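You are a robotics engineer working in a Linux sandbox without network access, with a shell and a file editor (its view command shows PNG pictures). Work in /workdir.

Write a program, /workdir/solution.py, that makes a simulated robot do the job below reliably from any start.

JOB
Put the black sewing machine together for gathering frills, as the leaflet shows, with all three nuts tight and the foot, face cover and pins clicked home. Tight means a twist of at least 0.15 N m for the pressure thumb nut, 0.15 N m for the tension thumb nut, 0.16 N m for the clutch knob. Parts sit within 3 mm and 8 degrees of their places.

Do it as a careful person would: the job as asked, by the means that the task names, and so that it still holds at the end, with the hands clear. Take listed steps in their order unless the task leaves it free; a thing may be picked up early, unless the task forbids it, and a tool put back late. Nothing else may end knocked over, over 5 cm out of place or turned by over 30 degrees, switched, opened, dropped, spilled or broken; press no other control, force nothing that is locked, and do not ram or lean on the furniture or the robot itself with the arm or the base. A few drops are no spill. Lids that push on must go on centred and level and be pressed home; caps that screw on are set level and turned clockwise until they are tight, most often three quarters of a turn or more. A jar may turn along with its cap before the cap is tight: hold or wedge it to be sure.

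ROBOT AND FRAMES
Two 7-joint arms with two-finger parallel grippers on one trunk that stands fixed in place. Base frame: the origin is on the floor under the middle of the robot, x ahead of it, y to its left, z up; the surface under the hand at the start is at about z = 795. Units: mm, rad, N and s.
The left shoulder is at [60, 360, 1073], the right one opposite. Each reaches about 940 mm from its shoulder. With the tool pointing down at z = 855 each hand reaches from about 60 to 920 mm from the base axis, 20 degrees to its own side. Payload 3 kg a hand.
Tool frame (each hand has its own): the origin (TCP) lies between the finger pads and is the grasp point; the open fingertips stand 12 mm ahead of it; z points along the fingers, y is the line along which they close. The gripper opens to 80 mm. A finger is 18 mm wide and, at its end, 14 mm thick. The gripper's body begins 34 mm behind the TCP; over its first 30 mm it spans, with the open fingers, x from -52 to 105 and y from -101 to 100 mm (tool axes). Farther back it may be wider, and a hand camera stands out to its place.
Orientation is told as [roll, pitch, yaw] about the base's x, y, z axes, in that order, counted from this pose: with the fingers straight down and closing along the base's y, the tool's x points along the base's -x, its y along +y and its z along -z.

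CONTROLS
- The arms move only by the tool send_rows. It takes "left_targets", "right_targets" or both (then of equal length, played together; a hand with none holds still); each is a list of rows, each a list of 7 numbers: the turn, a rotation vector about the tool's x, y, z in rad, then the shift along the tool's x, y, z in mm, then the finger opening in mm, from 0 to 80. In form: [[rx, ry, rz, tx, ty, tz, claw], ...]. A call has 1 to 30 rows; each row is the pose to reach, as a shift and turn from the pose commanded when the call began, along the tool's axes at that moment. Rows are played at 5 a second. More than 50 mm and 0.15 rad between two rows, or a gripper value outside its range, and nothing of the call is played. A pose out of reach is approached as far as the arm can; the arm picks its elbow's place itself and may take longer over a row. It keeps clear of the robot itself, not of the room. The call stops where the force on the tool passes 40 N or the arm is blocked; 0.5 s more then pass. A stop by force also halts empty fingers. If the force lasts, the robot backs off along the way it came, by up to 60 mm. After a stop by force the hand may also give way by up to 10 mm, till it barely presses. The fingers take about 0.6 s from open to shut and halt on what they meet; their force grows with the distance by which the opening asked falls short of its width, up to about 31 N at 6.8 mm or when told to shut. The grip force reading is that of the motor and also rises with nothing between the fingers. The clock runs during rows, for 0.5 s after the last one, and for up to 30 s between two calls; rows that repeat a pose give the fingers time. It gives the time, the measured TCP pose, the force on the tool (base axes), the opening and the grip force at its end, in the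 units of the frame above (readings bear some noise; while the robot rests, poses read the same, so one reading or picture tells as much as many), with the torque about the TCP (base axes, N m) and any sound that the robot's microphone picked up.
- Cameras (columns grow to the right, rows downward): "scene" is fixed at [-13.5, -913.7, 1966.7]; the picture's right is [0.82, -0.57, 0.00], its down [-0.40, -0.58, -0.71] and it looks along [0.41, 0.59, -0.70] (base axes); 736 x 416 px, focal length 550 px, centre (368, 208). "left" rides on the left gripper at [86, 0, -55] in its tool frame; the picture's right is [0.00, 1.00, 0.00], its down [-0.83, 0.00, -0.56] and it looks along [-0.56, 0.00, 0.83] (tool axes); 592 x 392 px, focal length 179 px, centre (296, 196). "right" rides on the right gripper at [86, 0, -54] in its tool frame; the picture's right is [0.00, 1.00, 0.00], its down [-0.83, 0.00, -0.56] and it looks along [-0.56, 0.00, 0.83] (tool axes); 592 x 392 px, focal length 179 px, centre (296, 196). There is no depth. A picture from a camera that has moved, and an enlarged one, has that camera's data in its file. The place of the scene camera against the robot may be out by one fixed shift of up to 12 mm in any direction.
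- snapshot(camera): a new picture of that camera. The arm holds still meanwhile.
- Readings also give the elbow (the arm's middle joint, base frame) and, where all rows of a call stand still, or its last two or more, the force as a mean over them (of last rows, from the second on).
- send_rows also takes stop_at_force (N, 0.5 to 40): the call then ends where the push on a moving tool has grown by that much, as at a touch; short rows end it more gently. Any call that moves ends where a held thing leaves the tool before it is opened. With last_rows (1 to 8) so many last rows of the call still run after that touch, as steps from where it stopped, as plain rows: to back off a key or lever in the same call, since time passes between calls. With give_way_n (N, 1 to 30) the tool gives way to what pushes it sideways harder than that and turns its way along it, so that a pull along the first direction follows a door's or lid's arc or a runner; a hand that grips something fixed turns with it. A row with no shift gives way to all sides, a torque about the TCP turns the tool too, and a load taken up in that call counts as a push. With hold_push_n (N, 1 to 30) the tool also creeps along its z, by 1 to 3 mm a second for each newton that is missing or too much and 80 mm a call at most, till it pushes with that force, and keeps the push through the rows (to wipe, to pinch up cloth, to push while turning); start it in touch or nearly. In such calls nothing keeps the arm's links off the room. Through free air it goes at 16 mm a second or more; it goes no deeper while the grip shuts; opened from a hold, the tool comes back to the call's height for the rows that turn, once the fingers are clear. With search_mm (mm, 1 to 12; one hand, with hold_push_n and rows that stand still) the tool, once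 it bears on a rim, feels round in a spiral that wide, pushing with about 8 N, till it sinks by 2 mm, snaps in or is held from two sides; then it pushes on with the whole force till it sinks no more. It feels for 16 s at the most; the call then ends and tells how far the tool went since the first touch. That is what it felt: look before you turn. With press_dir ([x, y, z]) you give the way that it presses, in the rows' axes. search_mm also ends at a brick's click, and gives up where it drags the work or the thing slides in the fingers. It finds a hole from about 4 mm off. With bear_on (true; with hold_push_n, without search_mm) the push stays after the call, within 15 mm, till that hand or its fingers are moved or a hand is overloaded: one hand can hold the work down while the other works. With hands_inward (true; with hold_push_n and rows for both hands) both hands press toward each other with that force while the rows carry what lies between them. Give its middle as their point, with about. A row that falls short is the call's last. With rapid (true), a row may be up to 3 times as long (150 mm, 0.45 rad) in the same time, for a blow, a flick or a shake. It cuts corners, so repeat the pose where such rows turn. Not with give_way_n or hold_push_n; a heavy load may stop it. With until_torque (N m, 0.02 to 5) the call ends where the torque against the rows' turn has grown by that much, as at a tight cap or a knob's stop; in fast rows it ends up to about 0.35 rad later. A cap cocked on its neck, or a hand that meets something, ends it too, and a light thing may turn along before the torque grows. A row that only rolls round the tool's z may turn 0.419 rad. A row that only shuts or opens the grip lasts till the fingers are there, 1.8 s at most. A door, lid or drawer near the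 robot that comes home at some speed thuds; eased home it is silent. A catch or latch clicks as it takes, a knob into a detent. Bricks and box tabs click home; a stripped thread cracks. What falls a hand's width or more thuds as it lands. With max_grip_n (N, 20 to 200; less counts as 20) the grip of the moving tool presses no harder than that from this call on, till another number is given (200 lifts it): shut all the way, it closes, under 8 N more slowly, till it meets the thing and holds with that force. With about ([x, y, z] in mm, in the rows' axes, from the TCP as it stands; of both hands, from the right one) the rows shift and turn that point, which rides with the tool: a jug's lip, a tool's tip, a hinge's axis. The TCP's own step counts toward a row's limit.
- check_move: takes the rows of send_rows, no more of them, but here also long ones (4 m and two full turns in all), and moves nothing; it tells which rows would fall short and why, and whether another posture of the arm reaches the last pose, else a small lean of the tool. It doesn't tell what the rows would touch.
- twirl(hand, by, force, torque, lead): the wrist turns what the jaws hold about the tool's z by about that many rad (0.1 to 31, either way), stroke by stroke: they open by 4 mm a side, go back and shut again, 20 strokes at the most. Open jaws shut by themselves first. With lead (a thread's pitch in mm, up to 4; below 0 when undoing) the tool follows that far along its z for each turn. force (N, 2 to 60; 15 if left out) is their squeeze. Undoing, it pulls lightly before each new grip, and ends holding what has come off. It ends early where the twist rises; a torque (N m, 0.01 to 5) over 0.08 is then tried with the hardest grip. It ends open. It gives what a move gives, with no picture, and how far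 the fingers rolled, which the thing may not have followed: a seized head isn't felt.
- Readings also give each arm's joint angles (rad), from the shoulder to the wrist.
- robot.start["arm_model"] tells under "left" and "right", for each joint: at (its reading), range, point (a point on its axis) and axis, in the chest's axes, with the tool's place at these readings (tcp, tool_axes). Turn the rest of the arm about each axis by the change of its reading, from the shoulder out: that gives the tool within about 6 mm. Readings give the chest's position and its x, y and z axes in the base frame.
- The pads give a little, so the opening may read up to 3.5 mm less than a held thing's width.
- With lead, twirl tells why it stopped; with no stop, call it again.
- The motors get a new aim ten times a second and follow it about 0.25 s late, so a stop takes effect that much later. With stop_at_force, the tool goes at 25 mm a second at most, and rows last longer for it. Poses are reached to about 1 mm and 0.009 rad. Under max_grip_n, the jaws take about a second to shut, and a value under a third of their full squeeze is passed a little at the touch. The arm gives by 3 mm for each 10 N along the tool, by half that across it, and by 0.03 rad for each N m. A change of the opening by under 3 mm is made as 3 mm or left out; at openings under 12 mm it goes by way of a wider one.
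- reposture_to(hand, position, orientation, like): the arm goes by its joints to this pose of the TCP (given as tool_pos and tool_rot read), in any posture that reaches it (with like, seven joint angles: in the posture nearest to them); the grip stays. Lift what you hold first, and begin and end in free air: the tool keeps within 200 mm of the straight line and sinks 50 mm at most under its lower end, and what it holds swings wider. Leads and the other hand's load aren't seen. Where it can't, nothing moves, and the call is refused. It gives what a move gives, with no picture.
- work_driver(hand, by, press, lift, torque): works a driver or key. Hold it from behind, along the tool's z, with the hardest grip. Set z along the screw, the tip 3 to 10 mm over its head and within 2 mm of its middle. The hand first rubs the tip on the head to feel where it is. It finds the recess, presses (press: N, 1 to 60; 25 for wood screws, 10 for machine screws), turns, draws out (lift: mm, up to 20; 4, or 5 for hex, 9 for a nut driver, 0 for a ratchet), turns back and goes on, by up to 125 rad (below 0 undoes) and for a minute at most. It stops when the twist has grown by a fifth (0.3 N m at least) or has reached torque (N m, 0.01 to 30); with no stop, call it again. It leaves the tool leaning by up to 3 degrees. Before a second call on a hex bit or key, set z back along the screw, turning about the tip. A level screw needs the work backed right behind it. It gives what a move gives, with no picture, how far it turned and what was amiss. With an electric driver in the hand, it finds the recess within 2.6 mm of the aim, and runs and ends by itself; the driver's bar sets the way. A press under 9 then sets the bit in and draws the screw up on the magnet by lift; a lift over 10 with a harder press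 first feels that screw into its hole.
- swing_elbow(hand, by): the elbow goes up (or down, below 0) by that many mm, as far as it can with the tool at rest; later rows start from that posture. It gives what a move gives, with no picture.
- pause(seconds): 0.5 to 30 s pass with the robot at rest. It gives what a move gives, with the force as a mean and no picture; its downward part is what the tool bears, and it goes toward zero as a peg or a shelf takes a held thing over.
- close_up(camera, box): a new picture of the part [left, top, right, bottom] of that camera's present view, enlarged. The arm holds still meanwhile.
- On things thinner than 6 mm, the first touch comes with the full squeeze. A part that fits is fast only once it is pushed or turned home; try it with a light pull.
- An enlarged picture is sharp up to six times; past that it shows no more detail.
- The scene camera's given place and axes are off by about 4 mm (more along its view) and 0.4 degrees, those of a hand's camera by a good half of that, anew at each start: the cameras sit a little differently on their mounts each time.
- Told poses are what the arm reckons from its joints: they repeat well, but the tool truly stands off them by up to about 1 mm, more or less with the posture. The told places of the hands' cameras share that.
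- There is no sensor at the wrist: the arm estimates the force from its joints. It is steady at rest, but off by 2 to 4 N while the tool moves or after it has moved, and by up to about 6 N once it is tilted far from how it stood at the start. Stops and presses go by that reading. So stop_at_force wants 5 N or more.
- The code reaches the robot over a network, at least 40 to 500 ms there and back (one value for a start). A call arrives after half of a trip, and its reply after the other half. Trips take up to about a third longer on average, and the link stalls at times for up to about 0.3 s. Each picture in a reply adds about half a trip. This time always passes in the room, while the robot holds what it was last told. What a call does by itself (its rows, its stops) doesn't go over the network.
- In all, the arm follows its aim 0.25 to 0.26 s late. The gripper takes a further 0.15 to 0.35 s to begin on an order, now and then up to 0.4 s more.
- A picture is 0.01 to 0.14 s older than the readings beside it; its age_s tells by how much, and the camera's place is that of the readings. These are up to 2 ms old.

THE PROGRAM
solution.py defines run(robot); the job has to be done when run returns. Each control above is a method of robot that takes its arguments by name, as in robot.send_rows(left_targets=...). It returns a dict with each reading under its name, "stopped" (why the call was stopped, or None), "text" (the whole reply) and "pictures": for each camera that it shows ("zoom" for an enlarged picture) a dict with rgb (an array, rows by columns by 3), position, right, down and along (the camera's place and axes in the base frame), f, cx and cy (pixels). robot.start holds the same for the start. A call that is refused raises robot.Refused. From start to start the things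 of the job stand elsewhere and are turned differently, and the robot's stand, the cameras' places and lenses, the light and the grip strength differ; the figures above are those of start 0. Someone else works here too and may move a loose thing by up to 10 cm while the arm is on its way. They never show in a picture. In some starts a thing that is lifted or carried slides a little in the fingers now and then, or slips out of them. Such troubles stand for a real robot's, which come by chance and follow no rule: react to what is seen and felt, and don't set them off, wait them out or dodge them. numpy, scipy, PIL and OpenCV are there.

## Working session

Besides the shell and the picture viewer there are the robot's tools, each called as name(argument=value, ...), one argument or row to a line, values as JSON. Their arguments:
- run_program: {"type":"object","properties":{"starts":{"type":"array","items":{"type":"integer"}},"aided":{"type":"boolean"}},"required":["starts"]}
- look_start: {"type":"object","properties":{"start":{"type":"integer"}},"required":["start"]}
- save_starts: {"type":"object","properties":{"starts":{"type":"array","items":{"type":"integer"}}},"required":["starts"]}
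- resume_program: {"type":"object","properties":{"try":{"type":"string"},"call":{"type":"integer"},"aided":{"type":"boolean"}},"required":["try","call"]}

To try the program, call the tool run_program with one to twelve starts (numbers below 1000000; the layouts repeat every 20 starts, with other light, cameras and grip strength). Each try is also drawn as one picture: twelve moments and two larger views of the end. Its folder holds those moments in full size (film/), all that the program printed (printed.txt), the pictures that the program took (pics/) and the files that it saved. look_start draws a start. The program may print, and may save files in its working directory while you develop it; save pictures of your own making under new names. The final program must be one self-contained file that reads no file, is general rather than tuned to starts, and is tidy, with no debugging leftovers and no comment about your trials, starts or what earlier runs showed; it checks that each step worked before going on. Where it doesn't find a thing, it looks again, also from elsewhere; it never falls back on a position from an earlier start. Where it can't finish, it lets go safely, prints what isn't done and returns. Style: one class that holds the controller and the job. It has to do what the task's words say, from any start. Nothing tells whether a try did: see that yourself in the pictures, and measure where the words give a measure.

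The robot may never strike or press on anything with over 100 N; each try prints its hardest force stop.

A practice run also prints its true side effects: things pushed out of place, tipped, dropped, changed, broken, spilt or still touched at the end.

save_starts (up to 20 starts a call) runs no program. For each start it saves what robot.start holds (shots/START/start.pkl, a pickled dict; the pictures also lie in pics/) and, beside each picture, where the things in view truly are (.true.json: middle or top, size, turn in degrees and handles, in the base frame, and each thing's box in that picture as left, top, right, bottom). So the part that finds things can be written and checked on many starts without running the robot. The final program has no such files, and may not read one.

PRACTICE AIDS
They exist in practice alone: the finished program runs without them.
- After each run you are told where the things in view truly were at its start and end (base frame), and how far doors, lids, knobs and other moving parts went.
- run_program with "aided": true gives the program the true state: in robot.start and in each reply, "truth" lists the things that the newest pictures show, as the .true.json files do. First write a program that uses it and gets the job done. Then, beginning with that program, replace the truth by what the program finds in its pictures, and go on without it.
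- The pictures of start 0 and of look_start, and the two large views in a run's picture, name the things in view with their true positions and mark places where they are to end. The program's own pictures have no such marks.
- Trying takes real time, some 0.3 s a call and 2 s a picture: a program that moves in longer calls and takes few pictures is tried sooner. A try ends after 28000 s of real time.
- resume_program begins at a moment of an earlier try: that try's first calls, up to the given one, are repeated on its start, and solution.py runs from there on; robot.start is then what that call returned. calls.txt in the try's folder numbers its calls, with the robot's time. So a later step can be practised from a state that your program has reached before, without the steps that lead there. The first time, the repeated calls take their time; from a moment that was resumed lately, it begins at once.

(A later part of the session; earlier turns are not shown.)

```bash
cd /workdir; cat src/e_parts.py; cat harness.py devjob.py
```

```text
    @staticmethod
    def blotch(view, pose):
        """How many mm a pixel of the view covers at the pose."""
        return np.linalg.norm(pose[:3, 3] - view["pose"][:3, 3]) / view["f"]

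    def scan(self, view, kind, frame, half):
        """The places within so far of the frame's origin where the view looks most like a part of this kind."""
        model, lying = KINDS[kind], "around" in KINDS[kind]
        level = (model["face"] if lying else model["edges"][0])[0, 2]
        reach = np.hypot(*model["size"][:2]) + 9 * lying
        step = max(0.5, 0.9 * self.blotch(view, frame), reach / 60)
        points = plane(frame @ shift(z=level), np.add(half, reach + step), step)
        border = round(reach / step) + 1
        rows, columns = np.array(points.shape[:2]) - 2 * border

        def mean(image, places, weights=None):
            """For each place of the part, the mean of the image at these points of it."""
            corners = np.round(apply(spin, places[:, :3])[:, :2] / step).astype(int) + border
            weights = np.ones(len(places), np.float32) if weights is None else weights
            return sum(image[i:i + rows, j:j + columns] * w for (i, j), w in zip(corners, weights)).real / len(places)

        if lying:
            odd = np.nan_to_num(sample(view, points, self.oddness(view, frame)))
        else:
            edges, seen = np.vstack([e for e in model["edges"] if abs(e[0, 2] - level) < 2]), sample(view, points)
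            gx, gy = (np.nan_to_num(cv2.Sobel(vivid(seen), cv2.CV_32F, *d)) for d in ((0, 1), (1, 0)))
            field = ((gx + 1j * gy) ** 2).sum(2) / ((gx ** 2 + gy ** 2).sum(2) + 25)
            tint = np.nan_to_num(self.tint(seen, model["colour"]) * sample(view, points, view["change"])).astype(np.float32)
        period = model.get("period", 0)
        best, best_yaw = np.zeros((rows, columns), np.float32), np.zeros((rows, columns))
        for yaw in np.arange(0, period or 1, np.clip(150 * step / reach, 5 * lying, 10) if period else 1):
            spin = turn(Z, yaw)
            if lying:
                score = mean(odd, model["face"][::2]) - mean(odd, model["around"][::2])
            else:
                across = (apply(spin, edges[:, 3:]) @ (1, -1j, 0)).astype(np.complex64)
                score = mean(field, edges, across ** 2) * (0.3 + 0.7 * mean(tint, model["face"][::2]))
            best_yaw[score > best] = yaw
            best = np.maximum(best, score)
        peaks = np.argwhere((best == ndimage.maximum_filter(best, int(20 / step))) & (best > (0.45 if lying else 0.15)))
        peaks = sorted(map(tuple, peaks), key=lambda peak: -best[peak])
        return [(best[peak], frame @ shift(*(np.array(peak) - (rows // 2, columns // 2)) * step) @ turn(Z, best_yaw[peak]))
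                for peak in peaks[:40 if lying else 16 if "of" in model else 6]]

    def on_bed(self, pose):
        return pose[2, 3] > self.machine[2, 3] - 20

    def oddness(self, view, pose):
        """From 0 to 1, how much each pixel stands out from the ground at the pose: new, and on the table not wood."""
        if self.on_bed(pose):
            return view["change"]
        hue = -np.diff(np.log(cv2.GaussianBlur(view["rgb"], (0, 0), max(0.5, 0.7 / self.blotch(view, pose))) + 10), axis=2)
        wood = np.median(hue[hue.sum(2) >= min(0.45, hue.sum(2).max())], axis=0)
        return np.clip(np.linalg.norm((hue - wood) / np.float32((0.16, 0.3)), axis=2) - 0.25, 0, view["change"])

    @staticmethod
    def tint(rgb, colour):
        """From 0 to 1, how well these pixels fit the colour."""
        red, green, blue = np.moveaxis(rgb + 8, -1, 0)
        grey = np.clip((blue / red - 0.62) / 0.16, 0, 1)
        if colour == "brass":
            yellow = np.clip((green - blue) / red / 0.15 - 1.6, 0, 1) * np.clip((green / red - 0.62) / 0.1, 0, 1)
            return np.maximum(yellow, np.clip((green - 230) / 20, 0, 1))
        if colour == "red":
            return np.clip((0.68 - green / red) / 0.08, 0, 1) * np.clip((blue / green - 0.75) / 0.1, 0, 1)
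        if colour == "bright":
            return grey * np.clip((green - 50) / 30, 0, 1)
        return grey * np.clip((200 - green) / 40, 0, 1) if colour == "black" else grey

    def contrasts(self, view, kind, poses):
        """The change of colour across and along each of the part's edge points, for each of the poses."""
        edges, reach, out = np.vstack(KINDS[kind]["edges"]), max(0.3, self.blotch(view, poses[0])), []
        for way in (edges[:, 3:], np.cross(Z, edges[:, 3:])):
            a, b = (vivid(sample(view, spread(poses, edges[:, :3] + side * way))) for side in (-reach, reach))
            out.append(np.nan_to_num(((a - b) ** 2).sum(2)))
        return out

    def likeness(self, view, kind, poses):
        """For each of the poses, how well the part fits the view, up to 1."""
        model, poses = KINDS[kind], np.reshape(poses, (-1, 4, 4))
        if "around" in model:
            odd = self.oddness(view, poses[0])
            face, around = (np.nan_to_num(sample(view, spread(poses, model[points][:, :3]), odd), nan=unseen).mean(1)
                            for points, unseen in (("face", 0), ("around", 1)))
            return face - around
        across, along = self.contrasts(view, kind, poses)
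        return ((across - along) / (across + along + 1.2)).mean(1)

    def settle(self, view, kind, pose):
        """The pose nearby at which the part fits the view best, and how well, from 0 to 1."""
        model = KINDS[kind]
        swing = 1 / max(model["size"][:2])
        freedoms = [np.r_[0, 0, 0, X], np.r_[0, 0, 0, Y]] + [np.r_[swing * Z, 0, 0, 0]] * ("period" in model)
        steps = np.stack(np.meshgrid(*[(0, -1, 1, -2, 2)] * len(freedoms)), -1).reshape(-1, len(freedoms)) @ freedoms
        for size in np.array([1, 1, 0.5, 0.25, 0.1]) * max(0.8 if "around" in model else 0.4, self.blotch(view, pose)):
            poses = pose @ np.array([twist(step * size) for step in steps])
            if "around" in model:
                pose = poses[self.likeness(view, kind, poses).argmax()]
            else:
                across, along = self.contrasts(view, kind, poses)
                pose = poses[(across ** 0.25 - 0.5 * along ** 0.25).sum(1).argmax()]
        if "around" in model:
            return 0.8 * self.likeness(view, kind, pose)[0], pose
        face = spread([pose], model["face"][:, :3])
        tint = np.nan_to_num(self.tint(sample(view, face), model["colour"])) * (sample(view, face, view["change"]) > 0)
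        return self.likeness(view, kind, pose)[0] * (0.3 + 0.7 * tint.mean()), pose

    def ground(self, kind, point):
        """The frame at about the point in which a part of this kind would stand: on the bed, tray or table."""
        x, y, z = apply(inv(self.machine), point)
        if z > -20:
            return self.machine @ shift(x, y, 0)
        on_stand = "tray" in KINDS[kind]
        on_tray = on_stand if self.tray is None else (np.abs(apply(inv(self.tray), point)[:2]) < (95, 57)).all()
        return self.machine @ shift(x, y, TABLE + on_tray * (TRAY_HEIGHT if on_stand else TRAY_FLOOR))

    def in_sight(self, eye, kind, pose):
        """Whether the place is on the table, with nothing fixed or fitted on the camera's line of sight to it."""
        x, y, _ = apply(inv(self.machine), pose[:3, 3])
        way = apply(pose, (KINDS[kind]["size"][2] if kind == "pin" else 8) * Z) - eye[:3, 3]
        ray = np.linspace(eye[:3, 3], eye[:3, 3] + way * (pose[2, 3] + 8 - eye[2, 3]) / way[2], 60)
        return TABLE_FRONT < x and y > -690 and self.box_gap(ray[None], 0, self.obstacles([*self.loose(), "tray"]))[0] > 4

    def identify(self, view, point, kinds, reach=14):
        """The part, of one of these kinds, that the view shows near the point. Clear edges count more than a patch."""
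        found = [(0, dict(score=0))]
        for kind in kinds:
            for _, pose in self.scan(view, kind, self.ground(kind, point), (reach, reach))[:1]:
                score, pose = self.settle(view, kind, pose)
                weight = 1.5 if kind == "wheel" else 1.3 if score > 0.58 and "edges" in KINDS[kind] else 1
                found.append((-weight * score, dict(kind=kind, pose=pose, score=score)))
        return min(found, key=cheapest)[1]

    def loose(self):
        return {name: part for name, part in self.parts.items() if name not in self.done}

    def known(self, point):
        """The name of the loose part that is known to stand at the point."""
        return next((name for name, part in self.loose().items()
                     if self.box_gap(np.r_[point[:2], part["pose"][2, 3] + 1][None, None], 0, [self.part_box(part)]) < 3), None)

    def note(self, part):
        """Enters a sighting, unless there are better ones of its place or kind, or it is faint and has failed twice."""
        kind, place = part["kind"], part["pose"][:3, 3]
        rival = self.known(place)
        if rival and self.parts[rival]["score"] > part["score"] - 0.3 * (self.parts[rival]["kind"] == "wheel"):
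            return
        failures = sum(false["kind"] == kind and np.linalg.norm(false["pose"][:3, 3] - place) < 10 for false in self.refuted)
        if failures > np.interp(part["score"], (0.5, 0.7), (1, 5)):
            return
        self.parts.pop(rival, None)
        names = [name for name in NAMES if NAMES[name] == KINDS[kind].get("of", kind) and name not in self.done]
        name = min(names, key=lambda name: self.parts[name]["score"] if name in self.parts else 0, default=None)
        former = self.parts.get(name, dict(kind=None, score=0))
        if name and former["score"] < part["score"] and (kind in LOOSE or former["kind"] not in LOOSE):
            self.parts[name] = part

    def unexplained(self, view, name):
        """The view, in which the other parts that are surely known count as nothing new."""
        new = view["change"].copy()
        for neighbour, part in self.parts.items():
            if neighbour != name and part["score"] > 0.6:
                pose, half = self.part_box(part)
                hull = project(view, apply(pose, np.vstack([rim(1, -1, 16), rim(1, 1, 16)])[:, :3] * (half + 1)))
                cv2.fillConvexPoly(new, cv2.convexHull(hull.astype(np.int32)), 0)
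        return dict(view, change=new)

    def examine(self, view, lost=None):
        """Looks closely at all in this view of the table that may be a part.

        A lost part is also looked for on the bed and lying on its side. That counts less where no earlier view shows
        it to be new, and so does a mere patch on the bed, which mirrors things.
        """
        uncompared = view["change"].all()
        view, own = (self.unexplained(view, lost), guises(lost)) if lost else (view, [])
        kinds, zooms, seen = LOOSE + [kind for kind in own if kind not in LOOSE], [], []
        fields = [(kind, self.ground(kind, view["point"]), (0.7 * view["span"],) * 2) for kind in kinds]
        fields += [(kind, self.machine, (98, 189)) for kind in own]
        hints = [(score + (kind == "wheel" and score > 0.4), pose) for kind, frame, half in fields
                 for score, pose in self.scan(view, kind, frame, half) if score > 0.3 and self.in_sight(view["pose"], kind, pose)]
        for _, pose in sorted(hints, key=lambda hint: -hint[0]):
            place, name = pose[:3, 3], self.known(pose[:3, 3])
            if name and self.parts[name]["score"] > 0.6 or any(np.linalg.norm(place - p) < 18 for p in seen):
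                continue
            seen.append(place)
            zoom = next((z for z in zooms if (np.abs(project(z, place) - z["rgb"].shape[1::-1] * np.array(0.5)) < 90).all()), None)
            if zoom is None:
                zoom = self.shoot(view["hand"], place, 170)
                zoom["change"] = np.nan_to_num(sample(view, rays(zoom), view["change"]), nan=1)
                zooms.append(zoom)
            part = self.identify(zoom, place, own if self.on_bed(pose) else kinds)
            if part["score"] > 0.42 and self.in_sight(view["pose"], part["kind"], part["pose"]):
                model = KINDS[part["kind"]]
                doubt = 0.2 * (uncompared and (self.on_bed(pose) or "of" in model)) + 0.15 * (part["kind"] == "pin")
                if part["score"] > 0.42 + doubt and not (lost and self.over_seat(lost, part["pose"])):
                    self.note(dict(part, score=part["score"] - doubt - 0.15 * (self.on_bed(pose) and "around" in model)))

    def over_seat(self, name, pose):
        """Whether the part, at this pose, is on its seat or right before it."""
        x, y, z = apply(inv(self.seat(name)), pose[:3, 3])
        return np.hypot(x, y) < 20 and -20 < z < STEPS[name]["meets"] + 60

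    def homeward(self, hand, point):
        """The level direction from the point to the arm's shoulder."""
        return unit((self.arms[hand]["point"][0] - point) * (1, 1, 0))

    def look_over(self, hand, point, height=430, slant=0, lost=None):
        """Looks down on the table round the point and enters the parts in the map; gives the view, if it gets one."""
        offsets = [height * Z + self.homeward(hand, point) * (slant + d) for d in (0, 50, 100, 150, -slant)]
        if not self.face(hand, point, offsets):
            return None
        view = dict(self.shoot(hand, point, height), posture=self.trail[hand][-1])
        self.examine(view, lost)
        return view

    def survey(self):
        """Maps the parts, and keeps the views, with the parts blotted out, to tell later what is new."""
        views = [self.look_over(hand, apply(self.machine, (x, y, TABLE)))
                 for k, (hand, x, y) in enumerate(SURVEY + SECOND_SURVEY)
                 if k < len(SURVEY) or any(name not in self.parts for name in NAMES if NAMES[name] != "pin")]
        self.overviews = [view for view in views if view]
        for view in self.overviews:
            for pose, half in map(self.part_box, self.parts.values()):
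                radius = (np.linalg.norm(half) + 4) / self.blotch(view, pose)
                cv2.circle(view["rgb"], np.clip(project(view, pose[:3, 3]), -999, 9999).astype(int), int(radius), (0, 0, 255), -1)
        self.place_tray()

    def look_round(self, name):
        """Takes the survey's views again, beginning where the part was last, till it is among what is new in one.

        A faint sighting counts only after some more looks have shown nothing better.
        """
        last = self.last_seen.get(name, self.machine)[:3, 3]
        for k, before in enumerate(sorted(self.overviews, key=lambda view: np.linalg.norm(view["point"] - last))):
            if self.travel(before["hand"], before["posture"]):
                view = self.shoot(before["hand"], before["point"], before["span"])
                self.examine(dict(view, change=change(view, before)), name)
            if name in self.parts and self.parts[name]["score"] > 0.66 - 0.05 * k:
                break
        self.place_tray()

    def place_tray(self):
        """Places the tray, and the pins that stand in it, by the felts and the washer."""
        if not all(name in self.parts for name in ("felt 1", "felt 2")):
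            return
        a, b = (self.parts[name]["pose"][:3, 3] for name in ("felt 1", "felt 2"))
        if abs(np.linalg.norm(a - b) - 55) > 4:
            return
        ahead = self.parts["washer"]["pose"][:3, 3] - a if self.tray is None and "washer" in self.parts else None
        ahead = -Y if ahead is None and self.tray is None else self.tray[:3, 0] if ahead is None else ahead
        x, y, _ = (a - b) * np.sign((a - b) @ ahead)
        self.tray = shift(*(a + b) / 2) @ turn(Z, np.degrees(np.arctan2(y, x))) @ shift(37.5, -30, 0)
        self.fixed["tray"] = [box((-95, 95), (-57, 57), (-TRAY_HEIGHT, -6), self.tray)]
        self.fixed["cups"] = [box((x - 8, x + 8), (22, 38), (-6, 20), self.tray) for x in (35, 71)]
        for name, x in (("pin 1", 35), ("pin 2", 71)):
            if name not in self.taken:
                self.parts[name] = placed("pin", self.tray @ shift(x, 30, -14.6))
"""Practice harness: logs calls, keeps checkpoints."""
import pickle, json, os, time, numpy as np
np.set_printoptions(precision=2,suppress=True,linewidth=190)
class Proxy:
    def __init__(s,robot,n=0,verbose=True):
        s._r=robot; s.n=n; s.start=robot.start; s.Refused=robot.Refused; s.job=None; s.verbose=verbose; s.truth=None
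    def __getattr__(s,name):
        f=getattr(s._r,name)
        def g(**kw):
            try: r=f(**kw)
            except s.Refused as e:
                print('   REFUSED',name,str(e)[:30],kw.get('hand'),np.round(kw.get('like',0),2),np.round(s.job.joints(kw.get('hand','left')),2),file=open('trace.txt','a')); raise
            s.n+=1; s.truth=r.get('truth')
            if 'left_tool_pos' in r: pickle.dump((s.n,name,kw,{k:v for k,v in r.items() if k not in('pictures','truth','arm_model')}),open('log.pkl','ab'))
            if s.verbose and 'left_tool_pos' in r and name not in('snapshot','close_up') and (s.verbose>1 or r['stopped'] or 'heard' in r or 'out of reach' in r['text'] or name!='reposture_to' and (len(kw)>1 or 'mean force' in r['text'])):
                hs=[kw['hand']] if 'hand' in kw else [h for h in('left','right') if h+'_targets' in kw]
                for h in hs:
                    p=np.array(r[h+'_tool_pos'])
                    if s.job is not None and s.job.machine is not None: p=np.linalg.inv(s.job.machine)[:3]@np.r_[p,1]
                    o={k:(np.round(v,2).tolist() if k!='hand' else v) for k,v in kw.items() if k not in('left_targets','right_targets','hand','position','orientation','like')}
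                    dq=f" dq={np.abs(np.array(kw['like'])-r[h+'_joint angles']).max():.2f}" if 'like' in kw else ''
                    print(f"  #{s.n} {r['time']} {name[:6]} {h[0]} p={p.round(1).tolist()} F={r[h+'_ft_force']} M={np.linalg.norm(r[h+'_moment']):.2f} o={r[h+'_opening']}/{r[h+'_gripper_force']}{dq}",'STOP' if r['stopped'] else '',*o.values(), ('q='+str(np.round(r[h+'_joint angles'],2).tolist())) if s.verbose>1 else '')
                for l in r['text'].split('\n'):
                    if l and 'changed by as much' not in l and not l.startswith(('time','left_','right_','chest','left joints','right joints','stops so far','hardest press')): print('      >>',l.replace('the commanded pose now lies on the row\'s line, as far along as the tool got','').replace('the force on the tool changed by as much as was asked','force'))
            return r
        return g
def checkpoint(J,tag):
    d={k:v for k,v in J.__dict__.items() if k not in('robot',)}
    d['now']={k:v for k,v in d['now'].items() if k!='pictures'}
    pickle.dump((J.robot.n,d),open(f'state_{tag}.pkl','wb')); print(f'== CHECKPOINT {tag} call {J.robot.n}')
def begin(cls,robot,verbose=True):
    if robot.start.get('time',1)<0.01:
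        P=Proxy(robot,0,verbose); J=cls(P); J.resumed_=None
    else:
        import glob
        best=None
        for f in sorted(glob.glob('/workdir/runs/*/state_*.pkl'))[::-1]:
            try: n_,d_=pickle.load(open(f,'rb'))
            except Exception: continue
            dt=robot.start['time']-d_['now']['time']
            dq=max(np.abs(np.array(robot.start[h+'_joint angles'])-d_['now'][h+'_joint angles']).max() for h in('left','right'))
            e=dq*100+abs(dt)
            if best is None or e<best[0]-1e-9: best=(e,f,n_,d_)
            if e<0.1: break
        _,fn,n,d=best; print('resumed',fn,best[0])
        J=cls.__new__(cls); J.__dict__.update(d); P=J.robot=Proxy(robot,n,verbose); J.resumed_=fn.split('state_')[1][:-4]
        if 'left_tool_pos' in robot.start: J.now=robot.start
    P.job=J
    return J
"""Practice wrapper: logs views and state."""
from job import *
from harness import *
import sys
class Dev(SewingMachineJob):
    def shoot(s,hand,point,span):
        v=super().shoot(hand,point,span)
        f=sys._getframe(1); tags=[]
        while f and len(tags)<3: tags.append(f.f_code.co_name); f=f.f_back
        pickle.dump(dict({k:x for k,x in v.items() if k not in('rgb','change')},n=s.robot.n,tags=tags,tool=s.tool(hand),machine=s.machine,doing=getattr(s,'doing',None),truth=s.robot.truth,held=dict(getattr(s,'held',{}))),open('views.log','ab'))
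        return v
    def say(s,*a): print(f"#{s.robot.n} {s.now['time']:.0f}s",*a,file=open('trace.txt','a'))
    def M(s,p): return apply(inv(s.machine),p[:3,3]).round(1).tolist()
    def advance(s,name):
        s.doing=name; return super().advance(name)
    def attempt(s,action,*a):
        def logged(*a):
            try: action(*a)
            except Exception as e:
                s.say('!!',action.__name__,*[x for x in a if isinstance(x,str)],type(e).__name__,str(e)[:90])
                if not isinstance(e,(RuntimeError,Hopeless)): import traceback; traceback.print_exc()
                raise
        return super().attempt(logged,*a)
    def search(s,name):
        s.say('>> search',name,s.M(s.last_seen[name]) if name in s.last_seen else ''); super().search(name)
        s.say('>> found',*((s.parts[name]['kind'],s.M(s.parts[name]['pose']),round(float(s.parts[name]['score']),2)) if name in s.parts else ['nothing']),'DONE'*(name in s.done))
    def check_seat(s,hand,name):
        n=len(s.doubted); s.fitting0=s.fitting; s.fitting=None
        try: super().check_seat(hand,name)
        finally: s.fitting=s.fitting0
        if len(s.doubted)>n: s.say('>> doubted',name,'done' if name in s.done else 'UNDONE')
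    def seen_seated(s,hand,name,depth):
        r=super().seen_seated(hand,name,depth)
        if not r or depth>9: s.say('>> seen_seated',name,r)
        return r
    def drag(s,hand,touch,name,vector):
        s.notes=[]; a=s.M(s.parts[name]['pose'])
        try: super().drag(hand,touch,name,vector)
        finally: s.say('>> drag',name,hand[0],a,vector.round(),name in s.parts and s.M(s.parts[name]['pose']),*s.notes)
    def resume(s,name): s.say('>> resume',name); return super().resume(name)
    def work(s):
        t=time.time(); super().work(); s.say('>> end',len(s.done),'wall',round(time.time()-t),'cpu',round(time.process_time()))
    def make_room(s,name):
        s.doing=name; s.say('make_room',name); r=super().make_room(name); r or s.say('>> no relay'); return r
    def survey(s):
        super().survey(); pickle.dump(state(s),open('map.pkl','wb'))
        s.say('survey',s.machine[:3,3].round(1),'missing',[n for n in NAMES if n not in s.parts],'low',{n:round(float(p['score']),2) for n,p in s.parts.items() if p['score']<0.55})
    def pick(s,hand,name,hold):
        s.notes=[]; at=s.M(s.parts[name]['pose'])
        try: return super().pick(hand,name,hold)
        finally: s.say('pick',name,hand[0],f'lean{np.degrees(np.arccos(-hold[2,2])):.0f}',at,*s.notes,'o',s.now[hand+'_opening'])
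    def sight(s,hand,name,reach):
        a=s.parts[name]['pose']; s.notes=getattr(s,'notes',[]); b,v=super().sight(hand,name,reach); e=(v['pose']-a)[:3,3]
        s.notes.append(f"[{b['score']:.2f} {np.linalg.norm(a[:3,3]-b['pose'][:3,3]):.1f} {np.degrees(np.arccos(unit(e)[2])):.0f}d]"+(f"sh{s.shade(v,b['pose']):.2f}" if name[:4]=='reel' and reach<10 else '')); return b,v
    def put_down(s,hand,spot):
        name=s.held[hand][0]; s.notes=[]; super().put_down(hand,spot); s.say('   put',name,s.M(s.parts[name]['pose']),*s.notes)
    def call(s,control,hand,**k):
        q0=s.joints(hand); m0=np.array(s.now[hand+'_moment']); r=super().call(control,hand,**k)
        if 'until_torque' in k and hasattr(s,'notes'): s.notes.append('U(%s roll %.2f M %.2f>%.2f)'%('stop' if r['stopped'] else 'free',s.joints(hand)[6]-q0[6],m0@s.tool(hand)[:3,2],r[hand+'_moment']@s.tool(hand)[:3,2])+r.get('heard','')); return r
        if getattr(s,'fitting',None) and ('stop_at_force' in k or 'hold_push_n' in k or control=='twirl'):
            n,hold=s.fitting; P=inv(s.seat(n))@s.tool(hand)@inv(hold); F=s.seat(n)[:3,:3].T@r[hand+'_ft_force']
            s.notes.append(('S%d'%k['search_mm'] if 'search_mm' in k else 'P' if 'hold_push_n' in k else 'T%.1f'%r['fingers rolled'] if control=='twirl' else 'stop' if r['stopped'] else 'free')+'(%.1f %.1f %.1f|%.0f %.0f %.0f)'%(*P[:3,3],*F)+r.get('heard',''))
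        elif r.get('heard') or r['stopped'] and 'changed by' not in r['stopped']: s.say('      >>',control,hand,r['stopped'] and r['stopped'].split('): ')[-1][:50],r.get('heard',''),s.M(s.tool(hand)))
        return r
    def fit(s,hand,way):
        s.notes=[]; s.fitting=s.held[hand]; name=s.fitting[0]
        try: return super().fit(hand,way)
        finally: s.say('   fit',name,hand[0],*s.notes); s.fitting=None
def views(run):
    import glob,cv2
    d=glob.glob(f'/workdir/runs/{run}')[0]; f=open(d+'/views.log','rb'); out=[]; fs=sorted(glob.glob(d+'/pics/*zoom.png'),key=lambda f:int(f.split('/')[-1].split('_')[0]))
    while True:
        try: v=pickle.load(f)
        except EOFError: return out
        v['fn']=fs[len(out)] if len(out)<len(fs) else None; out.append(v)
def rgb(v):
    if 'rgb' not in v: v['rgb']=cv2.imread(v['fn'])[:,:,::-1].astype(np.float32)
    v.setdefault('change',np.ones(v['rgb'].shape[:2],np.float32))
    return v
def state(J): return {k:getattr(J,k) for k in('machine','mount','bias','fixed','parts')}
```

```bash
cd /workdir; cat src/f_plan.py
```

```text
    # ---------------------------------------------------------------- choosing how to carry a part

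    @staticmethod
    def width(name, hold):
        """How wide the part is between the fingers, across it or from end to end."""
        return KINDS[NAMES[name]]["size"][2] if abs(hold[2, 1]) > 0.7 else STEPS[name]["width"]

    def open_width(self, name, hold):
        return min(80, self.width(name, hold) + 14 + self.parts[name].get("spare", 0))

    def rolls(self, name):
        """Whether the part is a round one that lies on its side."""
        return "rolls" in KINDS[self.parts[name]["kind"]]

    def seat(self, name):
        return self.machine @ STEPS[name]["seat"]

    def touchable(self, name):
        """What the fingers may touch when they take the part: itself and what it rests on."""
        pose = self.parts[name]["pose"]
        return [name, "room"] + ["tray"] * bool(pose[2, 3] > self.machine[2, 3] + TABLE + 5) + ["bed"] * bool(self.on_bed(pose))

    def plan_pick(self, hand, name, hold, spot=None):
        """How the hand gets this hold on the part, where it is or at the spot: cost, way and posture."""
        part = spot or self.parts[name]
        pose, grip = part["pose"], upright(part) @ hold
        if grip[2, 2] > (-0.45 if "of" in KINDS[part["kind"]] else -0.3):
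            return np.inf, None, None
        turns = range(0, 360, KINDS[part["kind"]].get("period", 30 if grip[2, 2] < -0.99 else 15))
        from_front = part["kind"] == "foot" and grip[2, 2] > -0.54
        back = pose @ shift(-45, 0, 45) @ inv(pose) if from_front else shift(z=HOVER)
        tools = [pose @ turn(Z, angle) @ grip for angle in turns]
        with self.supposing(**{name: part}):
            claw, skip = self.open_width(name, hold), self.touchable(name)
            best = self.choose(hand, [[back @ tool, tool] for tool in tools], claw, skip)
            if best[1] is None and self.on_bed(pose) and part["kind"] != "foot":
                return self.choose(hand, [[tool @ shift(z=-HOVER), tool] for tool in tools], claw, skip)
        return best

    def plan_fit(self, hand, name, hold):
        """How the hand takes the part to its seat with this hold: cost, way and posture."""
        step, seat, ways = STEPS[name], self.seat(name), []
        for roll in step.get("rolls", ALL_ROUND):
            home = seat @ shift(z=step.get("ends", 0)) @ turn(Z, roll) @ hold
            if name == "foot":
                ways.append([seat @ shift(*offset) @ hold for offset in ((-70, 0, 22), (-45, 0, 0), (-5, 0, 0))])
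            else:
                stroke = [home @ turn(Z, angle) for angle in (85, 170)] * step.get("screw", False)
                ways.append([shift(*seat[:3, 2] * (step["meets"] + 22 - step.get("ends", 0))) @ home, home, *stroke])
        with self.supposing(**{name: None}):
            return self.choose(hand, ways, step["width"] + 6, ["bed", "machine", *self.done], need=0)

    def takers(self, name, holds=None):
        """The hands and holds that can take the part to its seat, each with its cost, the best first."""
        takers = [(self.plan_fit(hand, name, hold)[0] + self.doubt[hand], hand, hold)
                  for hand in HANDS for hold in holds or STEPS[name]["grasps"]]
        return ranked(takers)[:4]

    def givers(self, name):
        """The hands and holds that can take the standing part away from where it is, the best first."""
        tip, givers = KINDS[NAMES[name]]["tip"], []
        for leans in ((0,), (15, -15), (30, -30), (45, -45), (-55,)):
            holds = [grasp(tip + 9 * np.sin(np.radians(abs(lean))) * (tip < 9), lean) for lean in leans]
            if name == "cover":
                holds = [turn(Z, angle) @ hold for hold in holds for angle in range(0, 180, 30)]
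            if name in ("plate", "foot") and leans[0]:
                holds += [shift(z=tip) @ turn(X, side) @ shift(z=-tip) @ hold for hold in holds for side in (-10, 10)]
            givers += [(self.plan_pick(hand, name, hold)[0] + self.doubt[hand] + abs(leans[0]) / 30, hand, hold)
                       for hand in HANDS for hold in holds]
            if min(givers, key=cheapest)[0] < 7 and (leans[0] or name != "foot"):
                break
        if min(givers, key=cheapest)[0] > 12:
            givers += [(self.plan_pick(hand, name, hold)[0] + 3, hand, hold)
                       for hand in HANDS for hold in self.awkward_holds(hand, name)]
        return ranked(givers)

    def breed(self, hand, name, claw, shape, vectors=((0, 0, 0),)):
        """Breeds poses of the tool on the part, each with a posture, till hand and arm have the most room.

        Shape makes such poses, and their merit, of a yaw, two leans and a rise. They need room when shifted by each vector.
        """
        low, high = self.arms[hand]["limits"]
        bounds = np.array([(0, -70, -35, 0), (360, 45, 35, 6)])
        genes = np.c_[self.random.uniform(*bounds, (1500, 4)), self.seeds(1500) + (0, 1, 0, -1, 0, 0, 0)]
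        for scatter in 0.85 ** np.arange(20):
            own, q = np.clip(genes[:, :4], *bounds), genes[:, 4:]
            holds, merit = shape(*own.T)
            for vector in vectors:
                tools = shift(*vector) @ self.parts[name]["pose"] @ holds
                q, good = self.solve(hand, tools, q, 12)
                merit = np.min([2 * self.box_gap(*self.hand_balls(hand, tools, fingers=False), self.obstacles()),
                                3 * self.box_gap(*self.hand_balls(hand, tools, claw), self.obstacles(self.touchable(name))),
                                self.gap(hand, q, with_hand=False), 2 * self.slack(hand, tools) + 2,
                                200 * np.minimum(q - low, high - q).min(1) - 12, np.where(good, merit, -50)], axis=0)
            best = np.argsort(-merit)[:40]
            genes = np.c_[own, q][best]
            noise = self.random.normal(0, (15, 8, 4, 1, *[0.3] * 7), (280, 11))
            genes = np.r_[genes, np.tile(genes, (7, 1)) + scatter * noise]
        best = best[merit[best] > 6][::10]
        self.found[hand] += list(q[best])
        return holds[best]

    def awkward_holds(self, hand, name):
        """Holds that lean every way, for a part in a tight place."""
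        model, half = KINDS[NAMES[name]], STEPS[name]["width"] / 2
        height, lowest = model["size"][2], model["tip"] if name in ("plate", "cover", "wheel") else 0.5

        def shape(yaw, lean, side, rise):
            across, along = np.sin(np.radians(np.abs((side, lean))))
            tip = np.maximum((half + 13) * across + 7 * along + lowest, height - 18) + rise
            holds = leaning(np.round(yaw / 180) * 180 if name in ("plate", "foot") else yaw, lean, side, tip)
            return holds, np.minimum(6 * (height - tip - half * across) - 12, 25 - np.maximum(abs(side) / 3, abs(side) - 2))

        return self.breed(hand, name, 2 * half + 14, shape)

    def free_spots(self, name, kind):
        """Where the part, standing or lying as this kind, has room, the middle between the arms first."""
        places = plane(self.machine @ shift(0, -60, TABLE), (225, 500), 25).reshape(-1, 3)
        radius = np.hypot(*KINDS[kind]["size"][:2])
        keep_free = [box(*spans, self.machine) for spans in WORKING_ROOM]
        room = self.box_gap(places[:, None] + 5 * Z, radius, self.obstacles([name, "room"]) + keep_free)
        cost = np.linalg.norm(places[:, :2] - (430, 0), axis=1) + 6 * np.maximum(0, 70 - room)
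        cost[(room < 25) | (apply(inv(self.machine), places)[:, 0] < radius - 230)] = np.inf
        for place in self.shunned:
            cost[np.linalg.norm(places - place, axis=1) < radius + 50] = np.inf
        spots = []
        for k in np.argsort(cost)[:np.isfinite(cost).sum()]:
            if len(spots) < 10 and all(np.linalg.norm(places[k] - spot) > 60 for spot in spots):
                spots.append(places[k])
        poses = [shift(*spot) @ turn(Z, yaw) for spot in spots for yaw in range(0, KINDS[kind].get("period", 1), 45)]
        return [placed(kind, pose) for pose in [self.machine @ spot for spot in BED_SPOTS] * (kind == "foot") + poses]

    def parking_spot(self, hand):
        """A free spot at which the hand can put down what it holds, standing if that can be."""
        name, hold = self.held[hand]
        for kind in guises(name):
            best = np.inf, None
            for spot in self.free_spots(name, kind):
                best = min(best, (self.plan_pick(hand, name, hold, spot)[0], spot), key=cheapest)
                if best[0] < 4:
                    break
            if best[1]:
                return best[1]
        raise RuntimeError("there is no room to put it down")

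    def plan_relay(self, name, kind, takers, givers, limit=np.inf):
        """The hand, hold and spot by which the part gets to where one of the takers can have it as this kind."""
        best = limit, None
        for spot in self.free_spots(name, kind) if takers and givers else []:
            onward = min(fit + self.plan_pick(hand, name, hold, spot)[0] for fit, hand, hold in takers)
            for cost, hand, hold in givers[:8]:
                if cost + onward < best[0]:
                    there = self.plan_pick(hand, name, hold, spot)[0] / 2
                    best = min(best, (cost + there + onward, (hand, hold, spot)), key=cheapest)
            if best[1] and best[0] < givers[0][0] + takers[0][0] + 8:
                break
        return best[1]

    def plan_direct(self, name, takers):
        """The cost of the best way straight to the seat, and its hand and hold."""
        return min(((fit + self.plan_pick(hand, name, hold)[0], (hand, hold, None)) for fit, hand, hold in takers),
                   key=cheapest, default=(np.inf, None))

    def plan_standing(self, name):
        """The hand and hold that take the part on, and the spot where it is to be taken anew, if it must be."""
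        takers = self.takers(name)
        cost, direct = self.plan_direct(name, takers)
        awkward = takers and cost > takers[0][0] + 7
        return awkward and self.plan_relay(name, NAMES[name], takers, self.givers(name), cost) or cost < np.inf and direct

    @staticmethod
    def lying_hold(part, lean, yaw=0):
        """A hold on a toppled part that keeps the lowest corner of the fingers off the ground; a pin is held by that corner."""
        tip = max(KINDS[part["kind"]]["tip"], 0.5 + 9 * np.sin(np.radians(abs(lean))))
        aside = 6.5 * np.sign(lean) * (part["kind"] == "lying pin")
        return inv(upright(part)) @ turn(Z, yaw) @ shift(aside) @ grasp(tip, lean)

    def lying_takers(self, name):
        """The hands and holds that can take the toppled part on, if it lies in the open."""
        part = self.parts[name]
        if part["kind"] == "lying pin":
            return self.takers(name, [shift(z=16) @ self.lying_hold(part, 0, yaw) for yaw in (0, 180)])
        holds = [self.lying_hold(part, lean, yaw) for yaw in (0, 180) for lean in LYING_LEANS]
        return [(0, hand, hold) for hand in HANDS for hold in holds if hold[2, 2] < -0.7]

    def plan_toppled(self, name):
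        """The same for a part that lies. A pin goes straight to its socket; the others are stood up first."""
        part, takers = self.parts[name], self.lying_takers(name)
        pin = part["kind"] == "lying pin"
        holds = [(abs(lean) / 15 * pin, self.lying_hold(part, lean, yaw)) for yaw in (0, 90, 180, 270) for lean in LYING_LEANS]
        givers = ranked((cost + self.plan_pick(hand, name, hold)[0] + self.doubt[hand], hand, hold)
                        for hand in HANDS for cost, hold in holds)
        if pin:
            cost, plan = self.plan_direct(name, takers)
            plan = cost < 16 and plan
        else:
            standing = self.takers(name) + [(6, hand, grasp(KINDS[NAMES[name]]["tip"])) for hand in HANDS]
            plan = self.plan_relay(name, NAMES[name], standing, [giver for giver in givers if giver[2][2, 2] < -0.55], 30)
        return plan or self.plan_relay(name, part["kind"], takers, givers)

    def plan_askew(self, name):
        """A relay for a round part that lies in a tight place: taken near an end, or askew so that the fingers turn it.

        The map then shows the part as it will be between the fingers.
        """
        part, options = self.parts[name], []
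        end, pin = max(4, KINDS[part["kind"]]["size"][0] - 12), part["kind"] == "lying pin"
        skews, leans = (0, -15, 15, -36, 36, -54, 54, -70, 70), (0, -20, 20, -35, 35, -50, 50)
        for along, skew, lean in product((0, -end, end), skews, leans):
            if abs(skew) <= (15 if abs(lean) > 20 else 70 if pin and not along else 36):
                spot = dict(part, pose=part["pose"] @ shift(along) @ turn(Z, skew), spare=50 * np.sin(np.radians(skew)) ** 2)
                hold, cost = self.lying_hold(part, lean), abs(lean) / 12 + abs(skew) / 20 + abs(along) / 20
                options += [(cost + self.plan_pick(hand, name, hold, spot)[0], hand, hold, spot) for hand in HANDS]
        for *giver, spot in ranked(options)[:3]:
            if plan := self.plan_relay(name, part["kind"], self.lying_takers(name), [giver]):
                self.parts[name] = spot
                return plan
        return None

    def plan(self, name):
        return self.plan_standing(name) if self.parts[name]["kind"] == NAMES[name] else self.plan_toppled(name)

    def plan_drag(self, hand, touch, name, vector):
        """How the shut fingers come to this touch on the part and draw it by the vector: cost, way and posture."""
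        tool = self.parts[name]["pose"] @ touch
        return self.choose(hand, [[shift(z=HOVER) @ tool, tool, shift(*vector) @ tool]], 0, self.touchable(name))

    def way_into_the_open(self, name):
        """The hand, its touch on the top and the vector by which a part that cannot be taken is dragged to where it can."""
        part, options = self.parts[name], []
        x, y, height = KINDS[part["kind"]]["size"]

        def shape(yaw, lean, side, _):
            touches = leaning(yaw, lean, side, 0 * yaw + height)
            corners = np.clip(-5 * touches[:, 2, :2], -1, 1) * (8, 12)
            return touches @ [shift(*-corner) for corner in corners], 30 - np.hypot(lean, side) / 3

        for vector in np.vstack([rim(length, 0, 12)[:, :3] for length in (45, 75, 105, 135)]):
            course = part["pose"][:3, 3] + 9 * Z + np.outer((0.3, 0.65, 1), vector)
            if self.box_gap(course[None], min(x, y), self.obstacles(self.touchable(name)))[0] > 0:
                spot = placed("disc", shift(*vector) @ part["pose"])
                cost = min(self.plan_pick(hand, name, grasp(5, lean), spot)[0] for hand in HANDS for lean in (0, -20, -40))
                options.append((cost + np.linalg.norm(vector) / 20, vector))
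        for _, vector in ranked(options)[:5]:
            for hand in sorted(HANDS, key=lambda hand: -self.slack(hand, part["pose"] @ grasp(0))):
                for touch in self.breed(hand, name, 0, shape, (vector, 0 * vector)):
                    if self.plan_drag(hand, touch, name, vector)[0] < np.inf:
                        return hand, touch, name, vector
        return None

    def blocker(self, name):
        """The loose part close by without which the hands could get at this one."""
        apart = {neighbour: np.linalg.norm((part["pose"] - self.parts[name]["pose"])[:3, 3])
                 for neighbour, part in self.loose().items() if neighbour != name and part["kind"] in LOOSE}
        for neighbour in sorted(apart, key=apart.get)[:2]:
            with self.supposing(**{neighbour: None}):
                if apart[neighbour] < 140 and self.plan(name):
                    return neighbour
        return None

    def troublesome(self, name):
        """Whether the part stands in the hands' way to the foot's seat, or will be hard to get at later."""
        if name == "foot":
            return False
        hold, seat = STEPS["foot"]["grasps"][0], self.seat("foot")
        balls = self.hand_balls("left", [seat @ shift(x, 0, 0) @ hold for x in (-45, -25, -5)], 20, load=False)
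        if self.box_gap(*balls, [self.part_box(self.parts[name])]).min() < 8:
            return True
        earlier = list(STEPS)[:list(STEPS).index(name)]
        with self.supposing(**{step: placed(NAMES[step], self.seat(step)) for step in earlier}):
            later = self.givers(name)
        return not later or later[0][0] > 7 and self.givers(name)[0][0] < later[0][0] - 2
```

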